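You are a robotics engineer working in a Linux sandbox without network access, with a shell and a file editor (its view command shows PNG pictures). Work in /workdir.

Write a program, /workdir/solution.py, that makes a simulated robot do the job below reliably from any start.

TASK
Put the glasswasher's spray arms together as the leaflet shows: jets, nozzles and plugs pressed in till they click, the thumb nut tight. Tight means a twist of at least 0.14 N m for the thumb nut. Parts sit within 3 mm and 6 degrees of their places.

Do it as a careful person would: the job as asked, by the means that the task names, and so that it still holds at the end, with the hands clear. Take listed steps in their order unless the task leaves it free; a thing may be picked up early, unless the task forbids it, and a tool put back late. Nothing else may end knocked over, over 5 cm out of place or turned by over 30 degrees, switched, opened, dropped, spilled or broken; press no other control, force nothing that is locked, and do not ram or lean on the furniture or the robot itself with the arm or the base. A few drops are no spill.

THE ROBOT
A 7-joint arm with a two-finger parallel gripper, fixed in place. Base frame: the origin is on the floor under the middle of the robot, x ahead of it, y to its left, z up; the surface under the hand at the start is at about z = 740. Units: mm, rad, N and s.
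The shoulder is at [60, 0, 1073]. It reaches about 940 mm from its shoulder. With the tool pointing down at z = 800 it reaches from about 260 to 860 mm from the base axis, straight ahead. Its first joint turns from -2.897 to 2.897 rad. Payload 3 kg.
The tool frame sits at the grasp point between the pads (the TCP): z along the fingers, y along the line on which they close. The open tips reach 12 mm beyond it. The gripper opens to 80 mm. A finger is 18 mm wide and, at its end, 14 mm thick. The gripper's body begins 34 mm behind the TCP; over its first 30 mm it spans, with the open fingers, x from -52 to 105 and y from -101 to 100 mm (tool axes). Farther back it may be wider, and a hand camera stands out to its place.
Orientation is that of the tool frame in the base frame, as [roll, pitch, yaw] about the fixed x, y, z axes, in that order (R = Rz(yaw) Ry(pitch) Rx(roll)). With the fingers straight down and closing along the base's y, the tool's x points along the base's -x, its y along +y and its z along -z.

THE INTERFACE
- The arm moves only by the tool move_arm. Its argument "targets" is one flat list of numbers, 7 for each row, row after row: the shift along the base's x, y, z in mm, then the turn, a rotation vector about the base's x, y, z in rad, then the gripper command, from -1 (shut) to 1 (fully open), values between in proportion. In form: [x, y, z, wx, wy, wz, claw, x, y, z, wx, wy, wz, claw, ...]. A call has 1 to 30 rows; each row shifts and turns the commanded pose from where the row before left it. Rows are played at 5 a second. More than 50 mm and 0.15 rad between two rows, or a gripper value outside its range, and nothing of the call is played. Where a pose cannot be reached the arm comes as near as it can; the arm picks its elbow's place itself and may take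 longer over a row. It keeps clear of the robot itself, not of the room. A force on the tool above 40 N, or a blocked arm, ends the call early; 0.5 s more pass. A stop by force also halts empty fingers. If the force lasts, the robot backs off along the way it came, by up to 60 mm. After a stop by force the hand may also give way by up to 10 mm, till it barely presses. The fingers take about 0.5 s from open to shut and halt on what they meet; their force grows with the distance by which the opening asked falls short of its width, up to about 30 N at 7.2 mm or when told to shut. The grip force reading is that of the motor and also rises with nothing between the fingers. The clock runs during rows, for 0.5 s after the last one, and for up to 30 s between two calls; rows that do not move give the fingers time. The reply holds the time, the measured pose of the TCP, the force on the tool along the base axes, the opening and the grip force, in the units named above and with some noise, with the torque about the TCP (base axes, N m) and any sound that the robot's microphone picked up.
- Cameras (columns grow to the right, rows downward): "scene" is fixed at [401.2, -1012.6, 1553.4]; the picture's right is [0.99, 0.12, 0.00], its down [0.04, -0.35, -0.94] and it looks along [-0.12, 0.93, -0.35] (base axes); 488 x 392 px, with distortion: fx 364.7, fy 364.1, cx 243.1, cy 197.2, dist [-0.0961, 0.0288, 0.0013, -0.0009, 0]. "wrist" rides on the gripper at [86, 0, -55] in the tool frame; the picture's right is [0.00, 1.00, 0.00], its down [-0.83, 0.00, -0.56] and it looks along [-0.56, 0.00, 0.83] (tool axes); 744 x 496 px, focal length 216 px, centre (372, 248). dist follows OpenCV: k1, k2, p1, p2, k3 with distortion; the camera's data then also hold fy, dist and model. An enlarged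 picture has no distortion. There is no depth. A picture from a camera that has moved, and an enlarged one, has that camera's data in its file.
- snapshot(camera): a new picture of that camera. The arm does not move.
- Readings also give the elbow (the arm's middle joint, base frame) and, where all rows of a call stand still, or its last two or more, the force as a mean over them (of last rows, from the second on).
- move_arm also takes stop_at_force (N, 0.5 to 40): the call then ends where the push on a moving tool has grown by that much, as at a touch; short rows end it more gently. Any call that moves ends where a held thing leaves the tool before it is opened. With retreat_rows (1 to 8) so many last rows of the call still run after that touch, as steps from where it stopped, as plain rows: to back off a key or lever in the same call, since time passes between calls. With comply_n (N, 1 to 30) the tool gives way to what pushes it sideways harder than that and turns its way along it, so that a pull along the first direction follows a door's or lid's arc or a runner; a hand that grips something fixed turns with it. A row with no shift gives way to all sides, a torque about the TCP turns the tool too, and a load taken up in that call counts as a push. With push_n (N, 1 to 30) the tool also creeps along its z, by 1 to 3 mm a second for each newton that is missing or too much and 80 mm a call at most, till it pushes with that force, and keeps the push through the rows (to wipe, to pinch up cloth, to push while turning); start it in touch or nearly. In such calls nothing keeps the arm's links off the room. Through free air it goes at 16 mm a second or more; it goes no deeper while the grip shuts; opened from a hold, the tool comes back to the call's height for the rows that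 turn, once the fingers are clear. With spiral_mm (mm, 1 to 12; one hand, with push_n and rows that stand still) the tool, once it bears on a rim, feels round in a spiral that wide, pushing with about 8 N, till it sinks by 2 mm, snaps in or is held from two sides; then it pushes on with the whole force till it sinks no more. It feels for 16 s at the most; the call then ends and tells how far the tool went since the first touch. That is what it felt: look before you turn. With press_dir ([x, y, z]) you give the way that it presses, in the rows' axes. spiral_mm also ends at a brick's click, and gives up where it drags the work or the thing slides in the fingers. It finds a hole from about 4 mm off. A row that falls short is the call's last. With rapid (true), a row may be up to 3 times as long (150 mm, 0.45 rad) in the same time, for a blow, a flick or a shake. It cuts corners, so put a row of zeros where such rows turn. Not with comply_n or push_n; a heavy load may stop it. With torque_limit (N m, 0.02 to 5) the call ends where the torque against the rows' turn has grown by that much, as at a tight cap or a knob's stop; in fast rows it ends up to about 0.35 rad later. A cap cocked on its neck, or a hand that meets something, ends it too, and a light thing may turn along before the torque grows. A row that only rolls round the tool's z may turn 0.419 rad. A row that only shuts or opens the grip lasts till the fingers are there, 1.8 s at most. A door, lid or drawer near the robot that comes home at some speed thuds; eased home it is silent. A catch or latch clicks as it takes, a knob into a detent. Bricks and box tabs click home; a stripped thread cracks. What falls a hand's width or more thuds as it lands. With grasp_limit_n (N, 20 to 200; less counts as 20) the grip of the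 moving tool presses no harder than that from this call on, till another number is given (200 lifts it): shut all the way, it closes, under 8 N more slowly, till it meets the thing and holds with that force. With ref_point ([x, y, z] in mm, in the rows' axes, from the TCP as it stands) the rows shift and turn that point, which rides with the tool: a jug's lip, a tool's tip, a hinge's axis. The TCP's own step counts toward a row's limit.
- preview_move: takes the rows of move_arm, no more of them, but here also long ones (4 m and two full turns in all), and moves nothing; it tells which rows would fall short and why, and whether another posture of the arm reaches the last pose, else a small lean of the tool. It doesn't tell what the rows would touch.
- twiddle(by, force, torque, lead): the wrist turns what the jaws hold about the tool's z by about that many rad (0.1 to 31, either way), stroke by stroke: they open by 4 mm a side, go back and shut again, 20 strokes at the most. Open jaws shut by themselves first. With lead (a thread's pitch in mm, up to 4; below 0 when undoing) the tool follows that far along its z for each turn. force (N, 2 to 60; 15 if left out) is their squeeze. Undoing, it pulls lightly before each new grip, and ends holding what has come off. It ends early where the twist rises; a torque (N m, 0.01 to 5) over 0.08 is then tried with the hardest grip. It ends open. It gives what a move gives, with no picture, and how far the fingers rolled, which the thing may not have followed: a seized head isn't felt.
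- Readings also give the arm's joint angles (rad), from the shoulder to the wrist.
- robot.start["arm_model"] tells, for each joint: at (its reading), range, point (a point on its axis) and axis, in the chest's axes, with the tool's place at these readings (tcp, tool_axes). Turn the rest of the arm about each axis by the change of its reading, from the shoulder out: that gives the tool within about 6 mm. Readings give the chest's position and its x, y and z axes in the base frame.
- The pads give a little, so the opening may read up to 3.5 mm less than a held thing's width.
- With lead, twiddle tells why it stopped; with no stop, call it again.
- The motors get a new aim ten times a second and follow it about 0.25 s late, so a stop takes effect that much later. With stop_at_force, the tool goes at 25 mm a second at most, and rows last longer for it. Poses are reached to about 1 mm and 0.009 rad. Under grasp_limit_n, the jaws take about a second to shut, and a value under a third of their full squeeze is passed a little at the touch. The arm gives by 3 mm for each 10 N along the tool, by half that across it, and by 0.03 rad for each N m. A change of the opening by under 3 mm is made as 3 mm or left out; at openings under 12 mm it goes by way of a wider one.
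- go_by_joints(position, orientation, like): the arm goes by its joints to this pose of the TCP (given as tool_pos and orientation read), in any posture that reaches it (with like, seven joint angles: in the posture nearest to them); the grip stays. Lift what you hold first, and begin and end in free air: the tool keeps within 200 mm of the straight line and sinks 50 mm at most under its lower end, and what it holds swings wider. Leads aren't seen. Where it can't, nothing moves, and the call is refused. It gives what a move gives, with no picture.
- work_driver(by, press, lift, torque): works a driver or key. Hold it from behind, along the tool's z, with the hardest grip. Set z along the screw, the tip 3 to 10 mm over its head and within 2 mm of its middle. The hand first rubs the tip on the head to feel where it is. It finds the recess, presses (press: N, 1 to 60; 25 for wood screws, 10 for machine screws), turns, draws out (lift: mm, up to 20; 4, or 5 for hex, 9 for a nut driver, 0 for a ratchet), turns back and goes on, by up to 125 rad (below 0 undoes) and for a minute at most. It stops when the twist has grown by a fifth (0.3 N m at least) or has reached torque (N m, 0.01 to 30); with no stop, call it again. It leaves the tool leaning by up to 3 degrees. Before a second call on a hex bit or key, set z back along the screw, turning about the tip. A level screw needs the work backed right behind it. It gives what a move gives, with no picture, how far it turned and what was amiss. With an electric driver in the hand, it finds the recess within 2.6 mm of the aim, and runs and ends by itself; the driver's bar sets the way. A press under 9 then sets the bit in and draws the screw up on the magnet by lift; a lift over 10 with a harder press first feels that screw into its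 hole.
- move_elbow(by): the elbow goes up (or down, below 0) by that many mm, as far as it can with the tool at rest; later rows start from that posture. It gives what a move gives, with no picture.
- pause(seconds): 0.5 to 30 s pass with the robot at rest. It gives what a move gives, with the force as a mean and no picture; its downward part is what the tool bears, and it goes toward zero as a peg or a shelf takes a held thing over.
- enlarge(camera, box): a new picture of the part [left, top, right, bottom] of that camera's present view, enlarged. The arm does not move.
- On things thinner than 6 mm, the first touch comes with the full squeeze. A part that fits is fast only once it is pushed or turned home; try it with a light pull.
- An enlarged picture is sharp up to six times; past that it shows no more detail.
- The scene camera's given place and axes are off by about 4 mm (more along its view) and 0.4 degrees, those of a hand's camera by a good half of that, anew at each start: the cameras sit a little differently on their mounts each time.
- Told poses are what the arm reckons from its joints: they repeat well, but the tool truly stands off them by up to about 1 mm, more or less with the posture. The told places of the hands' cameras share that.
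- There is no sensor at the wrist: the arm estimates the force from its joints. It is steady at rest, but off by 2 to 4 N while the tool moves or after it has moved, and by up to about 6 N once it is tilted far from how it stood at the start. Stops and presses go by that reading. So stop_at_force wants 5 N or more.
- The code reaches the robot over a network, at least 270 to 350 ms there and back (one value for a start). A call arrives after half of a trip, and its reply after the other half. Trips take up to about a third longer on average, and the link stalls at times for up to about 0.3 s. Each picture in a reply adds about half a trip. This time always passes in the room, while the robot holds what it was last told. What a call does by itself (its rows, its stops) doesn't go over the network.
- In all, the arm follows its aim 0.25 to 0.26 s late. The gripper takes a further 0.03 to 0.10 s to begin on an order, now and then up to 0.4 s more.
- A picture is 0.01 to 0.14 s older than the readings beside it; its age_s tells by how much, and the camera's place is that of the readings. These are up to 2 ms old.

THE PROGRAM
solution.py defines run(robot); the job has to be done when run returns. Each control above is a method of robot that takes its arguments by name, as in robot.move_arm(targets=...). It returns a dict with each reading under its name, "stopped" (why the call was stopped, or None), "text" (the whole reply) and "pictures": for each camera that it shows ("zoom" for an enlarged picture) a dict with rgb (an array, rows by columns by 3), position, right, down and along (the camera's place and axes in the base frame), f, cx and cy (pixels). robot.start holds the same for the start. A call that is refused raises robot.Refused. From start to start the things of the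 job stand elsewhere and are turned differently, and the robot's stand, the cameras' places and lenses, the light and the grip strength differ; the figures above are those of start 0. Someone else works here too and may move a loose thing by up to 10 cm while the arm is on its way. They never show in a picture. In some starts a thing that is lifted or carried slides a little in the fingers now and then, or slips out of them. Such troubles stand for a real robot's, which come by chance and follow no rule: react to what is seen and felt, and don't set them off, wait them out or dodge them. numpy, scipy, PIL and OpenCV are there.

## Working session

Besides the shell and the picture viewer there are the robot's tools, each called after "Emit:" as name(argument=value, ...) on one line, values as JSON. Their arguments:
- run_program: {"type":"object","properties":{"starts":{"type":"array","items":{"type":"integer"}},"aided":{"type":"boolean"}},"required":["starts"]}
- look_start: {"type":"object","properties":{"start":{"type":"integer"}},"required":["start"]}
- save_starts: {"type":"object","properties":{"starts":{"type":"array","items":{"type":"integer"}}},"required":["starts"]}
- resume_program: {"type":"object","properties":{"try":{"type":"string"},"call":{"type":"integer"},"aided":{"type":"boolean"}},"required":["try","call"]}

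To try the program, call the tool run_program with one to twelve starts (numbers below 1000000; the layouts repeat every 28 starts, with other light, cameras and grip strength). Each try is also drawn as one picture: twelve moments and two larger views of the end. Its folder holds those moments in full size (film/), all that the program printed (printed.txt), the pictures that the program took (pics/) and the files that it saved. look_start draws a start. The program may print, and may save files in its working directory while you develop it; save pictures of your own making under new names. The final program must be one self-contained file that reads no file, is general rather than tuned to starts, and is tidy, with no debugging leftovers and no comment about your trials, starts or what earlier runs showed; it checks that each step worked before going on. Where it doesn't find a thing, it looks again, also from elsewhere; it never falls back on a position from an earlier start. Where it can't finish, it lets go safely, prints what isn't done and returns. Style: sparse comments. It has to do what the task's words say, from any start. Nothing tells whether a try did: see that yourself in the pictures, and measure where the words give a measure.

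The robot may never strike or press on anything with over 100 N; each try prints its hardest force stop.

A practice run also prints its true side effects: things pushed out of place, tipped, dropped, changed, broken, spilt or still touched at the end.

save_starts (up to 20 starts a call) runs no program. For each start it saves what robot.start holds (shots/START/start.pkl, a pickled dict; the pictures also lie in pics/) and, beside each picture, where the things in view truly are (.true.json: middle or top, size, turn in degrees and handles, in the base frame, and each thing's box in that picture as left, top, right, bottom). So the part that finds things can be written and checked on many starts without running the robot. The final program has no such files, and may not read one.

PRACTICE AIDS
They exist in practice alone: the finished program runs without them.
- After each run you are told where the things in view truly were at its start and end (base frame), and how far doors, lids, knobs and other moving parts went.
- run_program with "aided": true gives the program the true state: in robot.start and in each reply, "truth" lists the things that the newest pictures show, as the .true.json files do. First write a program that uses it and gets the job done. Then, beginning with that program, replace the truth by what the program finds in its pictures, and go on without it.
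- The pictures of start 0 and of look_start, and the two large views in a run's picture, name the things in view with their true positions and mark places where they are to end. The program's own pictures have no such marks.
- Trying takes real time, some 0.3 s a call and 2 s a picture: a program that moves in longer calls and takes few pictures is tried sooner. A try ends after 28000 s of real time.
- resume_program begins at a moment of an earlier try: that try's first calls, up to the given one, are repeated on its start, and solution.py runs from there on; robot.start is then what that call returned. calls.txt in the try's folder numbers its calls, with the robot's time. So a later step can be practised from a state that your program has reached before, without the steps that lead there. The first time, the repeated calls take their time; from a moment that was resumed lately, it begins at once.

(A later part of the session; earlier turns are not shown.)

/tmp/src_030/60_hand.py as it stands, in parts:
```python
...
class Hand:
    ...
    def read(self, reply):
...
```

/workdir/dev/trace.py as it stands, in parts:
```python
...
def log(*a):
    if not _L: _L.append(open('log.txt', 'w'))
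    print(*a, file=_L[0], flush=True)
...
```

View /workdir/pics/m.png

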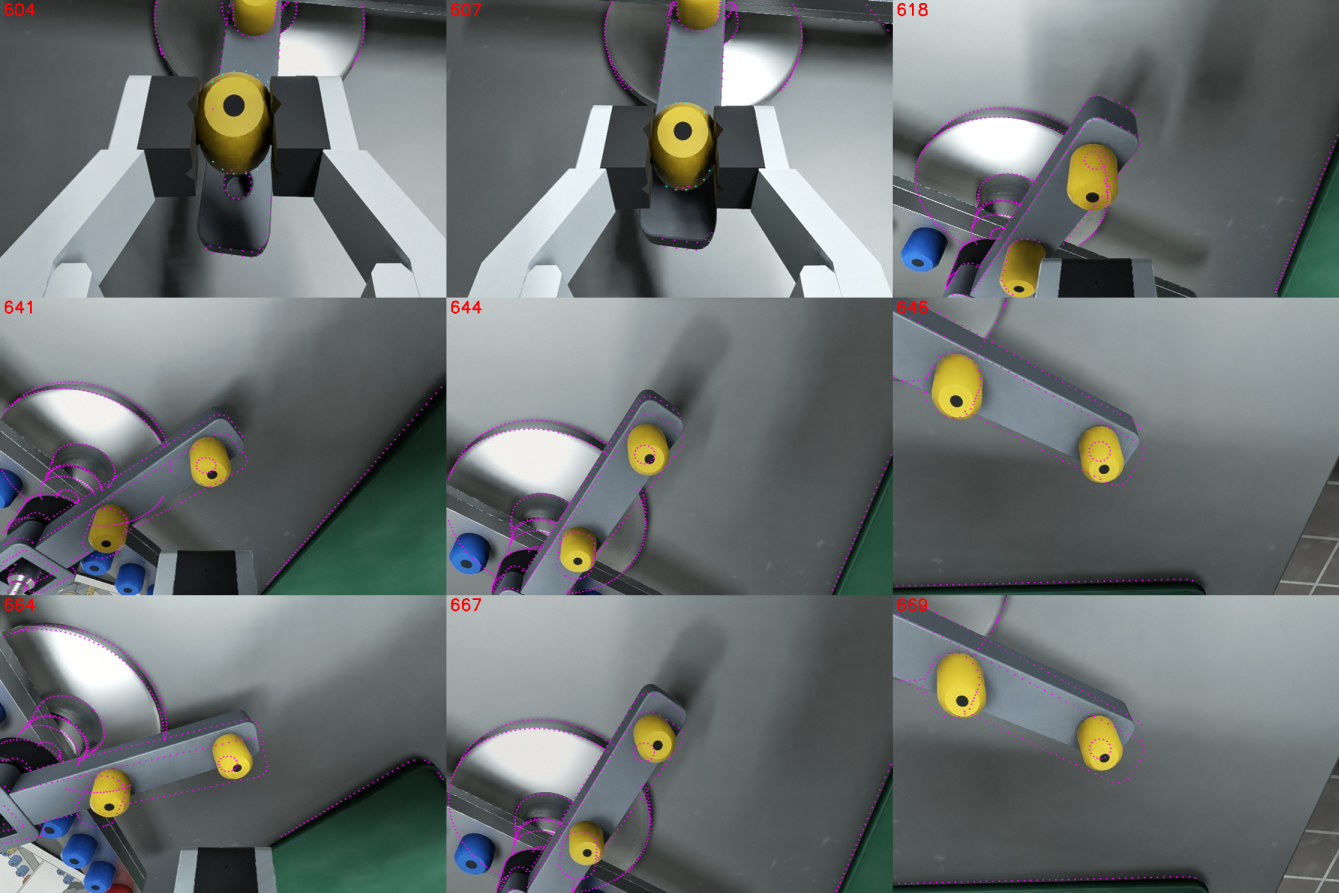

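```bash
cd /workdir; cat > /tmp/p1.py <<'E'
import glob,re,numpy as np
rows=[]
for d in sorted(glob.glob('/workdir/runs/02[67]_*')+glob.glob('/workdir/runs/03*_*')):
    try: L=open(d+'/log.txt').read().split('\n'); F={}
    except: continue
    try:
      for l in open(d+'/full.txt'):
        m=re.match(r'\[(\d+)\] \S+ \[(.*?)\] F\[(.*?)\]',l)
        if m: F[int(m[1])]=(np.array(m[2].split(),float),np.array(m[3].split(),float))
    except: continue
    last=0
    for l in L:
        m=re.match(r'\[(\d+)\] seated',l)
        if m: last=int(m[1])
        m=re.match(r'\[(\d+)\] press_home: (\w+) rinse nozzle \[(.*?)\]',l)
        if m:
            r=abs(float(m[3].split()[1])); ks=[k for k in range(last,int(m[1])) if k in F]
            z=np.array([F[k][0][2] for k in ks]); f=np.array([F[k][1][2] for k in ks]); i=f.argmax()
            rest=np.median(f[:2]); rows.append((r,m[2],round(f.max()-rest,1),round(876-z.min(),1),d[-11:],m[1],np.round(F[ks[i]][1][:2]-F[ks[0]][1][:2],1)))
for r in (65,125):
    R=[x for x in rows if x[0]==r]; print(r,len(R),'fail',sum(x[1]=='False' for x in R))
    print(' force',sorted(x[2] for x in R if x[1]=='True')); print(' depth',sorted(x[3] for x in R if x[1]=='True'))
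    print([x for x in R if x[1]=='False'])
E
python3 /tmp/p1.py | sed 's/np.float64(\([^)]*\))/\1/g'
```

```text
65 60 fail 2
 force [9.8, 10.8, 10.9, 11.1, 11.6, 11.6, 11.8, 11.9, 12.1, 12.2, 12.4, 12.5, 12.6, 12.6, 12.9, 13.0, 13.2, 13.4, 13.4, 13.5, 13.6, 13.7, 13.7, 13.8, 14.0, 14.0, 14.1, 14.2, 14.4, 14.6, 14.8, 15.5, 16.0, 18.0, 18.3, 19.7, 21.2, 24.6, 25.5, 25.5, 26.0, 26.2, 27.9, 28.4, 28.6, 28.6, 30.7, 31.0, 31.4, 31.8, 32.0, 32.3, 32.4, 33.4, 34.3, 34.6, 34.6, 36.3]
 depth [5.3, 5.3, 5.7, 5.8, 5.8, 5.8, 5.8, 5.8, 5.9, 5.9, 5.9, 6.0, 6.1, 6.1, 6.1, 6.1, 6.2, 6.3, 6.3, 6.4, 6.4, 6.5, 6.6, 6.6, 6.6, 6.6, 6.7, 6.7, 6.8, 6.8, 7.0, 7.0, 7.0, 7.2, 7.7, 7.8, 8.2, 8.4, 8.6, 8.6, 8.8, 8.8, 8.9, 8.9, 9.0, 9.1, 9.1, 9.1, 9.2, 9.2, 9.2, 9.3, 9.4, 9.5, 9.6, 9.7, 9.9, 9.9]
[(65.0, 'False', 30.6, 8.5, '026_start59', '504', array([-1.4, -6.2])), (65.0, 'False', 32.2, 8.6, '027_start69', '495', array([ 3.2, -5.8]))]
125 57 fail 3
 force [11.5, 12.4, 12.6, 12.8, 12.8, 13.3, 13.4, 13.4, 13.5, 13.5, 13.6, 13.6, 13.7, 13.8, 14.1, 14.2, 14.2, 14.2, 14.4, 14.4, 14.4, 14.6, 15.0, 15.2, 15.8, 16.0, 16.2, 16.2, 16.6, 17.0, 17.4, 17.7, 18.3, 18.7, 18.8, 19.2, 19.3, 19.4, 19.8, 20.0, 20.4, 21.5, 21.7, 21.7, 22.0, 22.6, 22.9, 23.0, 23.0, 24.2, 24.6, 25.0, 25.2, 25.4]
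 depth [20.4, 20.5, 20.6, 20.8, 20.9, 21.1, 21.4, 21.4, 21.4, 21.6, 21.6, 21.6, 21.8, 21.9, 22.1, 22.1, 22.2, 22.3, 22.4, 22.5, 22.5, 22.6, 22.7, 22.9, 23.0, 23.1, 23.1, 23.4, 23.4, 24.0, 25.8, 25.9, 26.2, 26.5, 26.6, 26.8, 26.9, 27.1, 27.2, 27.7, 28.2, 28.4, 28.4, 28.8, 28.9, 28.9, 29.5, 29.6, 29.6, 29.7, 29.8, 29.8, 29.9, 30.6]
[(125.0, 'False', 21.4, 28.5, '030_start81', '639', array([-4., -5.])), (125.0, 'False', 6.0, 29.4, '030_start81', '662', array([ 0.2, -2.1])), (125.0, 'False', 23.6, 28.9, '030_start87', '626', array([ 0.5, -5. ]))]
```

```bash
cd /workdir; wc -l src/*.py; cat src/90_job.py
```

```text
    74 src/10_head.py
    79 src/20_kin.py
   115 src/30_view.py
   151 src/40_shape.py
    96 src/45_parts.py
    97 src/50_fit.py
   108 src/55_shade.py
   164 src/60_hand.py
   311 src/70_find.py
   187 src/75_plan.py
   242 src/80_bench.py
   193 src/85_choose.py
   438 src/90_job.py
  2255 total
NUT_PITCH, NUT_TORQUE = 1.25, 0.22
NUDGES = ((0, 0), (2.5, 0), (-2.5, 0), (1.3, 2.2), (-1.3, -2.2), (-1.3, 2.2), (1.3, -2.2), (5, 0), (-5, 0))
ORDER = (BUSH, WASH_ARM, JET, PLUG, SPACER, RINSE_ARM, NOZZLE, WASHER, NUT)


class Job:
    """The handling of the parts, one after another."""

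    def __init__(self, robot):
        self.hand = Hand(robot)
        self.bench = Bench(self.hand)
        self.chooser = Chooser(self.bench)
        self.plan, self.gripped, self.dead_ends, self.turned_by, self.doubts = None, None, 0, 0.0, []

    def next_plan(self, shape, free):
        bench, plan = self.bench, None
        if not bench.all_of(shape):
            bench.search(shape)
        parts = bench.all_of(shape)
        if parts and not bench.covered(shape, 120):
            self.spread_arms()
            plan = self.chooser.choose(shape, free)
        if not plan and bench.covered(shape, 240):
            plan = self.uncover(bench.covered(shape, 240)[0])
        if plan:
            plan.spin = bench.stand.R.T @ plan.target.R
            return plan
        self.dead_ends += 1 if parts else 2
        if self.dead_ends > 6:
            raise GiveUp(f"there is no way to take the {shape.name}" if parts else f"no {shape.name} was found")
        if bench.all_of(shape):
            part = bench.all_of(shape)[self.dead_ends % len(bench.all_of(shape))]
            self.drag(part)
            bench.rescan(part, 90)
        elif bench.carries(WASH_ARM):
            self.turn_arms(0.8)
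        raise Retry(f"the {shape.name} cannot be got at")

    def turn_arms(self, by, upper_alone=False):
        """Turns the arms on the spindle, or lifts the rinse arm off the square sleeve and sets it on again turned."""
        hand, bench = self.hand, self.bench
        top = (bench.carries(RINSE_ARM) or bench.carries(WASH_ARM))[0]
        moving = [top, *bench.carries(NOZZLE)] if upper_alone else bench.mounted[1:]
        if not bench.free_to_turn(moving, by):
            return
        width, middle = top.shape.handle[1], 104.5 * UP
        frames = tool_frame(top.yaw + np.array([0, np.pi]))
        q, reached = hand.arm.postures(np.tile(bench.stand.world(middle), (2, 1)), rot_z(bench.stand.yaw + by / 2) @ frames)
        k = (np.minimum(q - hand.arm.low, hand.arm.high - q)[:, 6] * reached).argmax()
        hand.travel(bench.things(), bench.stand.world(middle) + 55 * UP, bench.stand.R @ frames[k], q[k])
        hand.grip(width + 14)
        if not bench.follow_stand([self.close_up(bench.placed(top), 110)]):
            bench.find_stand()
            raise Retry("the hub was moved")
        p, R = bench.stand.world(middle), rot_z(bench.stand.yaw) @ frames[k]
        if not hand.feel_to(p, R, step=4.0):
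            raise Retry("the fingers met something")
        hand.grip(0)
        if upper_alone:
            hand.line(p + 20 * UP, step=3.0)
            for nudge in NUDGES:
                hand.line(p + 20 * UP + 0.5 * np.r_[nudge, 0], rot_z(by) @ R)
                if hand.feel_to(at_height(hand.pos, p[2] + 1), step=1.5, near=3.0):
                    break
            bench.turn_mounted(moving, by)
        else:
            hand.line(p, rot_z(by) @ R)
            bench.stand.R, self.turned_by = rot_z(by) @ bench.stand.R, wrap(self.turned_by + by, np.pi)
        hand.grip(width + 14)
        hand.rise(55)

    def uncover(self, part):
        """Swings both arms to one side of a part beneath them, and gives a plan to take it out."""
        bench = self.bench
        if any(abs(wrap(upper.yaw, np.pi)) > 1 for upper in bench.carries(RINSE_ARM)):
            self.turn_arms(np.pi / 2, upper_alone=True)
        by = wrap(bearing(part.pos - bench.stand.pos) + np.pi / 2 - bench.stand.yaw, np.pi)
        if abs(by) > 0.15:
            self.turn_arms(by)
        bench.rescan(part, 80)
        return next(filter(None, map(self.chooser.aside, bench.covered(part.shape, 240))), None)

    def spread_arms(self):
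        """Turns the arms back, and sets the rinse arm crosswise again."""
        if abs(self.turned_by) > 0.1:
            self.turn_arms(-self.turned_by)
        if any(abs(wrap(upper.yaw, np.pi)) < 1 for upper in self.bench.carries(RINSE_ARM)):
            self.turn_arms(-np.pi / 2, upper_alone=True)

    def drag(self, part):
        """Slides a part along under the shut fingertips."""
        hand, slide = self.hand, self.chooser.slide(part)
        if slide:
            top, shift, (place, R, q) = slide
            hand.aim_claw(0)
            hand.travel(self.bench.things(), top + place + 35 * UP, R, q)
            hand.feel_to(top + place + 3 * UP, R)
            rest = hand.force[2]
            for _ in range(7):
                if hand.force[2] - rest < 4.5:
                    hand.play(-UP[None])
            hand.line(hand.pos + shift, step=4.0, stop_at_force=15.0)
            hand.line(hand.pos + 20 * UP, step=7.0)
            hand.rise(35)

    def close_up(self, thing, reach):
        return self.hand.look(thing.pos + 8 * thing.axis + skin([[0, 0, 0, reach, reach, 16, 0]], 2 * reach))

    def take_pose(self, height):
        plan = self.plan
        return plan.part.world(plan.take_at) + height * UP, plan.part.R @ plan.take_turn

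    def take(self):
        hand, bench, part, grip = self.hand, self.bench, self.plan.part, self.plan.grip
        reach = 150 if part.shape in ARMS else 42
        hand.travel(bench.things(), *self.take_pose(HOVER), self.plan.take_q)
        hand.grip(grip.width + 6)
        bench.missed_at, views = part.pos, [self.close_up(part, reach)]
        bench.follow_rack(views, part.pos, 25)
        if part.shape.profile:
            shown = part.views + views
            rival = fit_any_way(part.shape, head_middle(part), shown, nearby(bench.things(part), part.pos))
            if rival.support > 0.85 and rival.axis @ part.axis < np.cos(0.12):
                part.pos, part.R, part.views = rival.pos, rival.R, shown
                raise Retry("the part lies otherwise")
        for height in (24, 0):
            if not bench.follow_loose(part, views):
                hand.line(*self.take_pose(HOVER), 20.0)
                bench.rescan(part, 130)
                raise Retry("the part is not where it was")
            if not hand.feel_to(*self.take_pose(height), step=4.0 if height else 2.5, near=2.5):
                raise Retry("the fingers met something")
            if height:
                views.append(self.close_up(part, reach))
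        self.gripped = self.plan.held.copy()
        self.gripped.pos += (self.take_pose(0)[0] - hand.pos) @ hand.R * [1, 0, 1]
        hand.grip(0)
        if not -4.5 - 3 * (not grip.true) < hand.width - grip.width < 2.5:
            raise Retry("the grip missed")
        bench.loose.remove(part)
        hand.load = self.gripped
        hand.line(hand.pos + 14 * UP, step=4.0)
        hand.check_load()
        hand.rise(HOVER - 14)
        hand.check_load()

    def look_past_load(self, points):
        """Measures how the thing sits between the pads, and gives the picture with the thing masked."""
        hand = self.hand
        hand.check_load()
        view = hand.look(np.vstack([points, hand.carried().corners(8)]), at_load=True)
        seen = fit_held(self.gripped.moved(hand.pos, hand.R), view, hand.R[:, 1], nearby(self.bench.things(), hand.pos, 120))
        if seen:
            hand.load = Thing(hand.load.shape, (seen.pos - hand.pos) @ hand.R, hand.R.T @ seen.R)
            hand.load.support = seen.support
        view.hide([hand.carried()], 1.0)
        return view

    def pose_over(self, target, height):
        """The tool pose that has the held thing straight above its target."""
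        load, R = self.hand.load, target.R @ self.plan.held.R.T
        R = turn_onto(R @ load.axis, target.axis) @ R
        if load.shape in ARMS:
            R = rot_z(wrap(target.yaw - bearing(R @ load.R[:, 0]))) @ R
        return target.pos + height * UP - R @ load.pos, R

    def let_go(self):
        """Opens as wide as there is room, and lifts the hand off without taking anything along."""
        hand = self.hand
        openings = max(self.plan.grip.width, hand.width + 1) + np.array([6, 10, 14, 18])
        things = nearby(self.bench.things(), hand.pos, 70)
        rooms = [slack(things, skin(fingers(wide).blocks, 3.5), hand.pos[None], hand.R[None], 3.0)[0] for wide in openings]
        hand.grip(openings[np.minimum.accumulate(rooms) > rooms[0] - 0.3].max())
        hand.load, start = None, hand.pos
        if not hand.feel_to(start + 18 * UP, near=5.0, tries=1):
            hand.line(start, step=3.0)
            hand.grip(hand.width + 10)
            hand.line(start + 18 * UP, step=5.0)
        hand.rise(37)

    def set_down(self, target, lift, posture):
        """Stands or lays the held thing on the ground or in a hole of the rack, and looks how it came to rest."""
        hand, bench = self.hand, self.bench
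        hand.travel(bench.things(), *self.pose_over(target, HOVER), posture)
        hand.feel_to(*self.pose_over(target, 22))
        hand.check_load()
        if self.plan.grip.true:
            view, on_rack = self.look_past_load(target.corners(35)), bench.rack.local(target.pos)
            bench.follow_rack([view], target.pos, 1)
            target.pos = bench.rack.world(on_rack)
        hand.feel_to(*self.pose_over(target, 11))
        hand.feel_to(*self.pose_over(target, lift - 0.5), step=1.5, force=6.0)
        hand.check_load()
        self.let_go()
        bench.missed_at = target.pos
        bench.rescan(target, 70)

    def put_back(self):
        plan = self.plan
        self.set_down(Thing(plan.part.shape, plan.part.pos, self.take_pose(0)[1] @ plan.held.R), 1.0, plan.take_q)

    def height_over(self, seat):
        return self.bench.stand.local(self.hand.carried().pos)[2] - seat.pos[2]

    def seat_pose(self, height, nudge=(0, 0)):
        """The tool pose that has the held thing that high over its seat."""
        stand, plan = self.bench.stand, self.plan
        p, R = self.pose_over(Thing(plan.seat.shape, stand.world(plan.seat.pos), stand.R @ plan.spin), height)
        side = unit(at_height(R[:, 1], 0))
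        return p + nudge[0] * np.cross(UP, side) + nudge[1] * side, R

    def look_at_seat(self, earlier=()):
        bench, shape = self.bench, self.plan.seat.shape
        reach = 48 if shape.profile else 150 if shape in ARMS else 75
        view = self.look_past_load(bench.stand.world(self.plan.seat.pos + skin([[0, 0, 0, reach, reach, 10, 0]], 2 * reach)))
        if not bench.follow_stand([*earlier, view]):
            self.hand.rise(40)
            bench.find_stand()
            raise Retry("the hub was moved")
        return view

    def lower_in(self, entry, nudge):
        """Lowers the held thing from just over its seat; tells whether it went in."""
        hand, plan, seat = self.hand, self.plan, self.plan.seat
        hand.line(*self.seat_pose(entry + 2.5, nudge), step=2.0)
        if seat.shape is NUT:
            hand.feel_to(*self.seat_pose(entry - 7, 0.6 * np.array(nudge)), step=1.0, force=6.0)
            return self.height_over(seat) < entry - 3.5
        if seat.shape.profile:
            # The rinse arm rocks on the sleeve and then springs, so a miss is felt only well below the seat.
            lever, rest = norm(seat.pos[:2]) / 125 * (seat.shape is NOZZLE), hand.force[2]
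            hand.feel_to(*self.seat_pose(-1 - 6 * lever, nudge), step=1.5, force=8.0, near=3.0)
            sag = 5 * lever + 0.5 * lever ** 2 * max(hand.force[2] - rest, 0)
            return self.height_over(seat) + sag < max(plan.lift + 1.5, 5.3)
        if hand.feel_to(*self.seat_pose(entry - 7, nudge), step=1.5, near=3.0, tries=1):
            hand.feel_to(*self.seat_pose(plan.lift), step=3.0, force=12.0)
        return self.height_over(seat) < max(plan.lift + 2.5, 5.0)

    def bring(self):
        """Lines the held thing up over its seat and lowers it in, feeling round after a miss."""
        hand, seat, nudges = self.hand, self.plan.seat, list(NUDGES)
        entry = STEM if seat.shape.profile else SPINDLE_TIP - seat.pos[2]
        p, R = self.seat_pose(entry + 40)
        spots = p + np.outer([70, -70, 0] if seat.shape in ARMS else [0], R[:, 1])
        reached = hand.arm.solve(spots, np.tile(R, (len(spots), 1, 1)), self.plan.put_q)[1]
        hand.travel(self.bench.things(), spots[reached.argmax()], R, self.plan.put_q)
        first = self.look_at_seat()
        hand.line(*self.seat_pose(entry + 25), step=12.0)
        for _ in range(len(nudges)):
            hand.feel_to(*self.seat_pose(entry + 5))
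            self.look_at_seat([first])
            p, R = self.seat_pose(entry + 5)
            if norm(p - hand.pos) > 3 or norm(rotvec(R @ hand.R.T)) > 0.06:
                continue
            inside = self.lower_in(entry, nudges.pop(0))
            hand.check_load()
            if inside and self.height_over(seat) < -2:
                hand.line(hand.pos - (self.height_over(seat) + 1) * UP, step=2.0)
            if inside:
                return
            hand.line(hand.pos + (entry + 5 - self.height_over(seat)) * UP, step=5.0)
        hand.rise(40)
        raise Retry(f"the {seat.shape.name} does not go into its place")

    def seated(self, seat, allowance):
        """Whether a fresh picture shows the part in its seat."""
        bench, shape = self.bench, seat.shape
        view = self.close_up(bench.placed(seat), 150 if shape in ARMS else 50)
        bench.follow_stand([view], [bench.placed(seat)])
        part = bench.placed(seat)
        others = nearby(bench.things(), part.pos, 170)
        if shape.profile:
            trial = Window(shape, head_middle(part), [view], others, 0.7).fit(part.copy(), 8, level(0.4, 3, 0.02, 0.02))
        else:
            trial = fit(part.copy(), [view], (4, 3, 2, 1.5, 1), level(1, 3, 0.1 if shape in ARMS else 1e-5), others)
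            trial.support *= shape in ARMS or sum(ring_tones(trial, [view])) > 0.15
        return trial.support > (0.7 if shape.profile else 0.4) and norm(trial.pos - part.pos) < allowance

    def confirm(self, seat, allowance):
        """Makes sure that a part is in its seat, from other sides if need be."""
        bench, part = self.bench, self.bench.placed(seat)
        if self.seated(seat, allowance):
            return True
        obstacles = [Thing(Shape().block(160 if seat.shape in ARMS else 25, 0, 0, 100), part.pos)]
        return any(bench.go_to_see(part.pos, turn, 0.5, 330 if seat.shape in ARMS else 230, obstacles)
                   and self.seated(seat, allowance) for turn in (0.0, 1.5, -1.5))

    def poke(self, *spots):
        return self.chooser.planner.touch(self.bench.things(), spots, self.hand.q)

    def level_rinse_arm(self, pressed):
        """A push on one end can leave the rinse arm wedged askew; a touch on the other end frees it."""
        hand, bench = self.hand, self.bench
        spot = bench.stand.world(pressed.pos * [1, -0.76, 1] + 4 * UP)
        way = self.poke(spot)
        if way:
            goal, R = spot + way[0], way[1]
            hand.aim_claw(0)
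            hand.travel(bench.things(), goal + 45 * UP, R, way[2])
            hand.feel_to(goal - 4.5 * UP, R, step=3.0, force=8.0)
            hand.line(at_height(hand.pos, goal[2] + 20), step=7.0)
            hand.rise(35)

    def press_home(self, seat):
        """Pushes a part into its hole with the shut fingertips till it clicks."""
        hand, bench, top = self.hand, self.bench, seat.pos + (seat.shape.high + 1) * UP
        way = self.poke(bench.stand.world(top))
        if not way:
            return
        place, R, q = way
        hand.aim_claw(0)
        hover = (bench.things() + [bench.placed(seat)], bench.stand.world(top) + place + 30 * UP, R, q)
        hand.travel(*hover)
        if not self.confirm(seat, 5.0):
            raise Retry(f"the {seat.shape.name} is not in its hole")
        if norm(hand.pos - hover[1]) > 10:
            hand.travel(*hover)
        goal, clicks = bench.stand.world(top) + place, hand.clicks
        self.chooser.planner.failed.append((goal, R))
        hand.feel_to(goal + 4 * UP, R)
        rest, radius = hand.force, norm(seat.pos[:2])
        outward, floor = unit(at_height(goal - bench.stand.pos, 0)), goal[2] - 8 - 0.16 * radius * (seat.shape is NOZZLE)
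        hand.line(goal, R, step=1.5)
        while hand.clicks == clicks and not hand.stopped and hand.force[2] - rest[2] < 33 and hand.pos[2] > floor:
            # The push gives way sideways, and leans toward the spindle so that the hub does not tip.
            felt = hand.force - rest
            give = 0.05 * (at_height(felt, 0) - 0.15 * felt[2] * outward * (radius > 100))
            hand.play(np.tile(give - UP * (1.0 if felt[2] > 8 else 1.5), (2, 1)))
        hand.line(at_height(hand.pos, goal[2] + 4), step=3.0)
        hand.rise(40)

    def screw_down(self):
        """Turns the nut two turns at a time, setting the jaws square on it again in between."""
        hand = self.hand
        start, thread = hand.pos, self.height_over(self.plan.seat)
        for turns in range(2, 21, 2):
            hand.read(hand.robot.twiddle(by=4 * np.pi, torque=NUT_TORQUE, lead=NUT_PITCH))
            hand.aim_claw(max(hand.width, 2 * NUT.radius + 10))
            if hand.width < 2 * NUT.radius - 5:
                hand.grip(2 * NUT.radius)
                raise Retry("the thumb nut fell off")
            if "torque asked" in hand.text:
                return
            hand.line(start - min(NUT_PITCH * turns, thread - 2) * UP, step=3.0)
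        self.doubts.append("the thumb nut did not come tight")

    def mount(self):
        hand, bench, seat = self.hand, self.bench, self.plan.seat
        shape, clicks = seat.shape, hand.clicks
        self.bring()
        if shape is WASH_ARM:
            bench.stand.R = rot_z(hand.carried().yaw)
        bench.missed_at = bench.stand.world(seat.pos)
        if shape is NUT:
            self.screw_down()
        self.let_go()
        if shape.profile:
            for _ in range(3):
                if hand.clicks == clicks:
                    self.press_home(seat)
            if hand.clicks == clicks:
                self.doubts.append(f"a {shape.name} did not click")
        elif not self.confirm(seat, 3.0):
            bench.search(shape)
            if bench.all_of(shape):
                raise Retry(f"the {shape.name} fell off")
            self.doubts.append(f"the {shape.name} was not seen in its place")
        bench.add_mounted(seat)
        bench.wanted[shape] -= 1

    def recover(self):
        """Gets the hand clear after a failed attempt; what it holds firmly stays in it."""
        hand, bench = self.hand, self.bench
        if hand.load and hand.holds():
            return
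        if hand.load:
            bench.missed_at = hand.lost_at
        elif hand.holds():
            hand.grip(hand.width + 8)
        hand.load = None
        if hand.pos[2] < 880:
            hand.line(hand.pos + 20 * UP, step=7.0)
            hand.rise(45)
        if self.plan and bench.missing(self.plan.part.shape) > 0:
            bench.search(self.plan.part.shape)

    def fit_all(self, shape):
        hand, free, troubles, carried_troubles = self.hand, seats(shape), 0, 0
        while free:
            try:
                if not hand.load:
                    self.plan, carried_troubles = None, 0
                    self.plan = self.next_plan(shape, free)
                    self.take()
                if carried_troubles % 3 == 2:
                    self.put_back()
                elif self.plan.seat:
                    self.mount()
                    free.remove(self.plan.seat)
                    troubles, self.dead_ends = -1, 0
                    if shape is NOZZLE and norm(self.plan.seat.pos[:2]) > 100:
                        self.level_rinse_arm(self.plan.seat)
                else:
                    self.chooser.laid_at.append(self.plan.target.pos)
                    self.set_down(self.plan.target, self.plan.lift, self.plan.put_q)
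                reason = f"the {shape.name} cannot be brought to its place"
            except (Retry, hand.robot.Refused) as trouble:
                reason, carried_troubles = str(trouble), carried_troubles + 1
                if self.plan:
                    self.chooser.planner.shun(self.plan)
                self.recover()
            troubles += 1
            if troubles > 12:
                raise GiveUp(reason)

    def stand_back(self):
        """Lets go of whatever is held and takes the hand clear."""
        hand = self.hand
        if hand.load:
            try:
                self.put_back()
            except (Retry, hand.robot.Refused):
                hand.feel_to(at_height(hand.pos, TABLE_Z + 14))
                self.let_go()
        hand.rise(np.clip(1020 - hand.pos[2], 0, 150))


def run(robot):
    job = Job(robot)
    try:
        job.bench.survey()
        for shape in ORDER:
            job.fit_all(shape)
    except GiveUp as reason:
        left = ", ".join(f"{count} x {shape.name}" for shape, count in job.bench.wanted.items() if count)
        job.doubts.append(f"{reason}; not fitted: {left}")
    job.stand_back()
    print("Not done: " + "; ".join(job.doubts) if job.doubts else "The spray arms are assembled.")
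```

```bash
cd /workdir; cat src/10_head.py src/45_parts.py src/60_hand.py; cat /tmp/p1.py; ls runs | tail -15
```

```text
"""Assembles the glasswasher's spray arms with the wrist camera and the gripper."""
import copy
import itertools
from types import SimpleNamespace

import cv2
import numpy as np
from scipy import ndimage
from scipy.spatial.transform import Rotation

UP = np.array([0.0, 0.0, 1.0])
CAMERA_AT = np.array([86.0, 0.0, -55.0])
CAMERA_AXES = np.array([[0.0, -0.829, -0.559], [1.0, 0.0, 0.0], [0.0, -0.559, 0.829]])


def unit(v):
    v = np.asarray(v, float)
    return v / (np.linalg.norm(v, axis=-1, keepdims=True) + 1e-12)


def norm(v):
    return np.linalg.norm(v, axis=-1)


def rot(v):
    return Rotation.from_rotvec(v).as_matrix()


def rotvec(m):
    return Rotation.from_matrix(m).as_rotvec()


def rot_z(a):
    return rot(np.multiply.outer(a, UP))


def heading(a):
    return np.stack([np.cos(a), np.sin(a), 0 * np.asarray(a, float)], -1)


def bearing(v):
    v = np.asarray(v)
    return np.arctan2(v[..., 1], v[..., 0])


def wrap(a, period=2 * np.pi):
    return (a + period / 2) % period - period / 2


def at_height(p, z):
    return np.array([p[0], p[1], z], float)


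def frame_about(axis):
    side = unit(np.cross(axis, UP if abs(axis[2]) < 0.9 else [1.0, 0.0, 0.0]))
    return np.column_stack([side, np.cross(axis, side), axis])


def turn_onto(a, b):
    """The least rotation that takes the direction a to b."""
    return rot(unit(np.cross(a, b)) * np.arccos(np.clip(a @ b, -1, 1)))


def roll_pitch_yaw(R):
    yaw = bearing(R[:, 0])
    rest = rot_z(-yaw) @ R
    return np.array([np.arctan2(-rest[1, 2], rest[1, 1]), np.arctan2(-rest[2, 0], rest[0, 0]), yaw])


def tool_frame(yaw, tilt=0.0):
    """Fingers down with the camera facing yaw; a positive tilt raises the camera."""
    return rot_z(yaw) @ rot(np.multiply.outer(tilt, [0.0, 1.0, 0.0])) @ np.diag([-1.0, 1.0, -1.0])


TABLE_Z, TRAY_Z, RACK_Z = 739.3, 743.3, 757.3
STEM = 9.0


def push_fit(name, colour, radius, height, bevel, top, stem, tip, orifice):
    """A jet, plug or nozzle: the origin is at its shoulder, z runs toward its head."""
    shape = Shape(2.5).sweep([(radius, 0), (radius, height - bevel), (top, height)])
    shape.block(radius, radius, 0, height - bevel).block(top, top, 0, height)
    shape.block(stem, stem, 2 - STEM, 1).block(tip, tip, -STEM, 1)
    shape.profile = [(0, -STEM), (tip, -STEM), (stem, 2 - STEM), (stem, 0), (radius, 0), (radius, height - bevel),
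                     (top, height), (0, height)]
    shape.name, shape.radius, shape.low, shape.high, shape.band = name, radius, -STEM, height, (0, height - bevel)
    shape.colour, shape.orifice, shape.stem = colour, orifice, stem
    shape.close = Shape(1.2).sweep(shape.profile[1:-1], creases=[5])
    shape.close.blocks, shape.close.spacing = shape.blocks, 0.6
    if orifice:
        shape.close.hole(orifice, height)
    return shape


def ring(name, colour, radius, height, bore, top=None):
    """A bush, spacer or washer, or with a closed top of that radius the nut; the origin is in its underside."""
    shape = Shape(2.0).block(radius, radius, 0, height).hole(bore, 0, face=-UP)
    if top:
        shape.sweep([(radius, 0), (radius, height - 2.5), (top, height)], creases=[0, 2])
    else:
        shape.sweep([(radius, 0), (radius, height)], creases=[0, 1]).hole(bore, height)
    shape.name, shape.radius, shape.low, shape.high, shape.band = name, radius, 0.0, height, (0, height)
    shape.colour, shape.bore = colour, bore
    leans = (0.35, 1.0, np.pi / 2, np.pi - 0.35) if top else (0.35, 1.15, np.pi / 2)
    shape.ways = [rot(lean * heading(k * np.pi / 4)) for lean in leans for k in range(8)]
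    return shape


JET = push_fit("wash jet", "blue", 10.5, 16, 3, 8.2, 6, 4.3, 3.3)
PLUG = push_fit("end plug", "red", 12, 15, 2.2, 10, 8, 6.5, 0)
NOZZLE = push_fit("rinse nozzle", "yellow", 8.5, 18, 3, 6.1, 4, 2.5, 1.9)
BUSH = ring("bearing bush", "white", 20, 12, 7.4)
SPACER = ring("arm spacer", "black", 22, 20, 15.9)
WASHER = ring("thrust washer", "brass", 17, 10, 7.4)
NUT = ring("thumb nut", "black", 17.3, 21, 4, top=16)

WASH_ARM = Shape().block((156, 18), 13, 0, 20).block(11, 1, 0, 54).block(9, 0, 0, 56)
WASH_ARM.sweep([(2, 20), (2, 54), (0, 56)], (9, 9), [2]).keep(lambda p: p[:, 2] > 30).hole(0, 56, (7.4, 7.4))
WASH_ARM.sweep([(13, 0), (13, 20)], (143, 5), [1])
WASH_ARM.name, WASH_ARM.deck, WASH_ARM.handle = "wash arm", 20.0, (np.array([0, 0, 47.0]), 22.0)
WASH_ARM.holes = {x * s: 8.3 if x > 120 else 6.3 for x in (40, 73, 106, 139) for s in (-1, 1)}
RINSE_ARM = Shape().block((142, 11), 6, 0, 17).block(20, 6, 0, 18)
RINSE_ARM.sweep([(6, 0), (6, 17)], (136, 5), [1]).keep(lambda p: np.abs(p[:, 0]) > 21)
RINSE_ARM.sweep([(6, 0), (6, 18)], (14, 14), [1]).keep(lambda p: (np.abs(p[:, 1]) > 11.5) | (np.abs(p[:, 0]) > 21))
RINSE_ARM.hole(0, 18, (11.4, 11.4)).hole(0, 0, (11.4, 11.4), face=-UP)
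RINSE_ARM.name, RINSE_ARM.deck, RINSE_ARM.handle = "rinse arm", 17.0, (np.array([0, 15.5, 9.0]), 40.0)
RINSE_ARM.holes = {x * s: 4.3 for x in (65, 125) for s in (-1, 1)}
for spray_arm in (WASH_ARM, RINSE_ARM):
    spray_arm.ways = [rot([k * np.pi / 2, 0, 0]) for k in range(4)]
    for along, size in spray_arm.holes.items():
        spray_arm.hole(size, spray_arm.deck, at=(along, 0))

HUB = Shape().block(70, 70, 0, 12).block(22, 22, 0, 36).block(7, 7, 0, 116).block(4, 4, 0, 132)
HUB.sweep([(70, 0), (70, 12), (25, 14), (21, 36)], creases=[1, 3]).hole(25, 14)
HUB.sweep([(7, 36), (7, 114.5), (5, 116)], creases=[1]).sweep([(3.7, 117), (3.7, 131), (3, 132)])
HUB.name = "hub"
SPINDLE_TIP = 132.0
STACK = {BUSH: 36.0, WASH_ARM: 48.0, SPACER: 68.0, RINSE_ARM: 88.0, WASHER: 106.0, NUT: 116.0}
KIT = {WASH_ARM: 1, RINSE_ARM: 1, BUSH: 1, SPACER: 1, WASHER: 1, NUT: 1, JET: 6, PLUG: 2, NOZZLE: 4}
ARMS = (WASH_ARM, RINSE_ARM)

TRAY = Shape(5.0).block((125, 170), 16, 0, 4).sweep([(16, 0), (16, 10.5)], (109, 154))
for sign in (-1, 1):
    TRAY.block((113, 1.6), 0, 0, 11, (0, sign * 168.4)).block((1.6, 158), 0, 0, 11, (sign * 123.4, 0))
    TRAY.block(4.5, 4.5, 0, 11, (sign * 118.5, 163.5)).block(4.5, 4.5, 0, 11, (sign * 118.5, -163.5))
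RACK = Shape().block((100, 65), 8, -14, 0).sweep([(8, -0.1), (8, 0)], (92, 57)).keep(lambda p: p[:, 2] > -0.05)
RACK.holes = np.array([[50.0 * column - 75, 45 * row - 45, 0] for column in range(4) for row in range(3)])
RACK.bores = np.array([6.8 if x < 0 else 8.8 if y > 0 else 4.8 for x, y, _ in RACK.holes])
for (x, y, _), size in zip(RACK.holes, RACK.bores):
    RACK.hole(size, 0, at=(x, y))
RACK_IN_TRAY = np.array([0.0, -80.0, RACK_Z - TABLE_Z])
LEAFLET = Shape(8.0).block((215, 160), 0, -30, 0, (0, 155))
LEAFLET_LEAN = 0.55
TABLE = Thing(Shape().block(3000, 0, -100, 0), [0, 0, TABLE_Z])


def fingers(opening):
    shape = Shape()
    for side in (-1, 1):
        for inner, outer, half, low, high in ((0, 14.3, 9, -6, 12), (0, 19, 10, -13, -6), (2, 24.5, 10.5, -34, -13)):
            shape.block((half, (outer - inner) / 2), 0, low, high, (0, side * (opening / 2 + (inner + outer) / 2)))
    return shape


HAND = Shape().block((21, 101), 6, -50, -34).block((31, 102), 10, -105, -50).block((14, 30), 0, -82, -44, (-38, 0))
HAND.block((25, 14), 0, -105, -72, (55, 0))
HAND_FRONT = Shape().block((19, 400), 0, -60, -37)
HAND_SKIN = np.vstack([skin(HAND.blocks, 11.0), CAMERA_AT + skin([[0, 0, -12.5, 14, 13, 12.5, 0]], 7.0) @ CAMERA_AXES.T])


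class GiveUp(Exception):
    """A step that cannot be finished."""


class Retry(Exception):
    """An attempt that failed and may be made afresh."""


def slack(things, probes, p, R, cap):
    """Free room round points that ride with the tool, at each pose."""
    return distance_to(things, p[:, None] + probes @ R.transpose(0, 2, 1), cap).min(1)


def arm_slack(things, arm, q):
    p, R, joints, _ = arm.forward(q)
    wrist, elbow = joints[:, 5], joints[:, 3]
    balls = [p - depth * R[:, :, 2] for depth in (135, 180, 225)] + [wrist + k * (elbow - wrist) for k in (0, 0.25, 0.5)]
    return (distance_to(things, np.stack(balls, 1), 120.0) - [52, 54, 62, 75, 72, 72]).min(1)


class Hand:
    """The robot's moves and pictures, in poses of the base frame."""

    def __init__(self, robot):
        self.robot, self.arm, self.lens = robot, Kinematics(robot.start), Lens()
        self.claw, self.load, self.clicks, self.lost_at = 1.0, None, 0, None
        self.read(robot.start)

    def read(self, reply):
        self.pos = np.array(reply["tool_pos"], float)
        self.R = Rotation.from_euler("xyz", reply["orientation"]).as_matrix()
        self.q, self.force = np.array(reply["joint angles"], float), np.array(reply["force"], float)
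        if self.load and self.holds():
            self.lost_at = self.pos
        self.width, self.stopped, self.text = reply["width"], reply["stopped"], reply["text"]
        self.clicks += "heard:" in self.text and "snap" in self.text.split("heard:")[1]

    def play(self, shifts, turns=None, **options):
        turns = np.zeros((len(shifts), 3)) if turns is None else turns
        rows = np.column_stack([shifts, turns, np.full(len(shifts), self.claw)])
        self.read(self.robot.move_arm(targets=rows.ravel().tolist(), **options))

    def line(self, goal, R=None, step=45.0, **options):
        shift, turn = goal - self.pos, np.zeros(3) if R is None else rotvec(R @ self.R.T)
        count = int(np.clip(np.ceil(max(norm(shift) / step, norm(turn) / 0.14)), 1, 30))
        self.play(np.tile(shift / count, (count, 1)), np.tile(turn / count, (count, 1)), **options)

    def feel_to(self, goal, R=None, step=5.0, force=9.0, near=1.5, tries=2):
        """A slow move that ends at a touch which is felt on every try; tells whether it got there."""
        for _ in range(tries):
            self.line(goal, R, step, stop_at_force=force)
            if norm(goal - self.pos) < near:
                return True
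        return False

    def rise(self, height):
        self.line(self.pos + height * UP, step=20.0)

    def aim_claw(self, opening):
        self.claw = float(np.clip(opening / 40 - 1, -1, 1))

    def grip(self, opening):
        self.aim_claw(opening)
        self.play(np.zeros((1, 3)))

    def holds(self):
        return self.claw == -1 and self.width > 8

    def check_load(self):
        if not self.holds():
            raise Retry("the part slipped out")

    def carried(self):
        return self.load.moved(self.pos, self.R)

    def body(self):
        return Thing(fingers(self.width), self.pos, self.R)

    def has_room(self, things, q, margin):
        """Whether hand and load keep a margin, and the arm keeps clear, at all the postures."""
        p, R = self.arm.forward(q)[:2]
        probes = [skin(fingers(max(self.width, 40 * self.claw + 40)).blocks, 9.0), HAND_SKIN]
        if self.load:
            probes.append(self.load.world(skin(self.load.shape.blocks, 9.0)))
        return (arm_slack(things, self.arm, q).min() > 16 and self.arm.own_room(q).min() > -14
                and all(slack(things, points, p, R, margin + 1).min() > margin for points in probes))

    def swing(self, q, least):
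        """Goes by the joints to a posture, in legs short enough to keep near the straight line."""
        start = self.q
        for legs in range(least, 6):
            marks = np.linspace(start, q[0], 8 * legs + 1)
            path = self.arm.forward(marks)[0]
            chords = np.linspace(path[:-1:8], path[8::8], 8, endpoint=False, axis=1).reshape(-1, 3)
            floor = np.repeat(np.minimum(path[:-1:8, 2], path[8::8, 2]), 8)
            if norm(chords - path[:-1]).max() < 150 and (floor - path[:-1, 2]).max() < 35:
                break
        for mark in marks[8::8]:
            p, R = (x[0] for x in self.arm.forward(mark)[:2])
            try:
                self.read(self.robot.go_by_joints(position=p.tolist(), orientation=roll_pitch_yaw(R).tolist(),
                                                  like=mark.tolist()))
            except self.robot.Refused:
                self.trace(mark)
            if self.stopped or norm(p - self.pos) > 8:
                raise Retry("stopped on the way")

    def trace(self, q):
        """Goes to a posture by rows that follow the path of the joints."""
        count = int(np.abs(q - self.q).max() / 0.025) + 2
        p, R = self.arm.forward(np.linspace(self.q, q, count + 1))[:2]
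        shifts, turns = np.diff(p, axis=0), rotvec(R[1:] @ R[:-1].transpose(0, 2, 1))
        for first in range(0, count, 30):
            self.play(shifts[first:first + 30], turns[first:first + 30])
            if self.stopped:
                return

    def travel(self, things, p, R, like=None):
        """Goes to a pose in free air, over whatever lies between."""
        goal, reached = self.arm.postures(p[None], R[None]) if like is None else self.arm.solve(p[None], R[None], like)
        if not reached[0]:
            raise Retry("pose out of reach")
        ends, frames, seeds = np.array([self.pos, p]), np.array([self.R, R]), np.array([self.q, goal[0]])
        # A hand that tips over on its way needs more room than one that keeps its slant.
        tipping = np.arccos(np.clip(R[:, 2] @ self.R[:, 2], -1, 1))
        for margin, height in itertools.product((16 + 35 * tipping, 16), (0, *np.arange(ends[:, 2].min() + 20, 1260, 25))):
            tops = np.column_stack([ends[:, :2], np.maximum(ends[:, 2], height)])
            q, reached = self.arm.solve(tops, frames, seeds, 10)
            marks = int(np.abs(q[1] - q[0]).max() / 0.06 + norm(p - self.pos) / 20) + 3
            if reached.all() and self.has_room(things, np.linspace(*q, marks), margin):
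                break
        else:
            raise Retry("no free way")
        if tops[0, 2] > self.pos[2]:
            self.rise(tops[0, 2] - self.pos[2])
        self.swing(q[1:], 2 if self.load and tipping > 1 else 1)
        if tops[1, 2] > p[2] + 60:
            self.line(p + 50 * UP, R, 12.0)
        if tops[1, 2] > p[2] and not self.feel_to(p, R, force=12.0, near=5.0):
            raise Retry("stopped on the way down")

    def look(self, points=None, at_load=False):
        """A picture of the whole view, or enlarged round the points; what the hand hides is masked."""
        if points is None:
            picture = self.robot.snapshot(camera="wrist")["pictures"]["wrist"]
        else:
            local = ((points - self.pos) @ self.R - CAMERA_AT) @ CAMERA_AXES
            uv = np.clip([372, 248] + 216 * local[:, :2] / np.maximum(local[:, 2:], 10), 0, [744, 430])
            half = np.clip(np.max(np.ptp(uv, axis=0) / [3, 2]) + 3, 41.5, 248) * np.array([1.5, 1])
            middle = np.clip((uv.min(0) + uv.max(0)) / 2, half, [744, 496] - half)
            picture = self.robot.enlarge(camera="wrist", box=np.r_[middle - half, middle + half].tolist())["pictures"]["zoom"]
        view = View(picture, self.lens)
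        view.hide([self.body(), Thing(HAND_FRONT, self.pos, self.R)], 1.2)
        if self.load and not at_load:
            view.hide([self.carried()], 2.0)
        return view


def sight_pose(target, yaw, slant, distance):
    """The tool pose from which the camera sees the target, slant rad off the vertical toward yaw."""
    R = tool_frame(yaw, 0.3 - slant)
    return target - distance * (heading(yaw) * np.sin(slant) - UP * np.cos(slant)) - R @ CAMERA_AT, R


import glob,re,numpy as np
rows=[]
for d in sorted(glob.glob('/workdir/runs/02[67]_*')+glob.glob('/workdir/runs/03*_*')):
    try: L=open(d+'/log.txt').read().split('\n'); F={}
    except: continue
    try:
      for l in open(d+'/full.txt'):
        m=re.match(r'\[(\d+)\] \S+ \[(.*?)\] F\[(.*?)\]',l)
        if m: F[int(m[1])]=(np.array(m[2].split(),float),np.array(m[3].split(),float))
    except: continue
    last=0
    for l in L:
        m=re.match(r'\[(\d+)\] seated',l)
        if m: last=int(m[1])
        m=re.match(r'\[(\d+)\] press_home: (\w+) rinse nozzle \[(.*?)\]',l)
        if m:
            r=abs(float(m[3].split()[1])); ks=[k for k in range(last,int(m[1])) if k in F]
            z=np.array([F[k][0][2] for k in ks]); f=np.array([F[k][1][2] for k in ks]); i=f.argmax()
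            rest=np.median(f[:2]); rows.append((r,m[2],round(f.max()-rest,1),round(876-z.min(),1),d[-11:],m[1],np.round(F[ks[i]][1][:2]-F[ks[0]][1][:2],1)))
for r in (65,125):
    R=[x for x in rows if x[0]==r]; print(r,len(R),'fail',sum(x[1]=='False' for x in R))
    print(' force',sorted(x[2] for x in R if x[1]=='True')); print(' depth',sorted(x[3] for x in R if x[1]=='True'))
    print([x for x in R if x[1]=='False'])
028_start26
028_start5
029_start16
030_start76
030_start77
030_start78
030_start79
030_start80
030_start81
030_start82
030_start83
030_start84
030_start85
030_start86
030_start87
```

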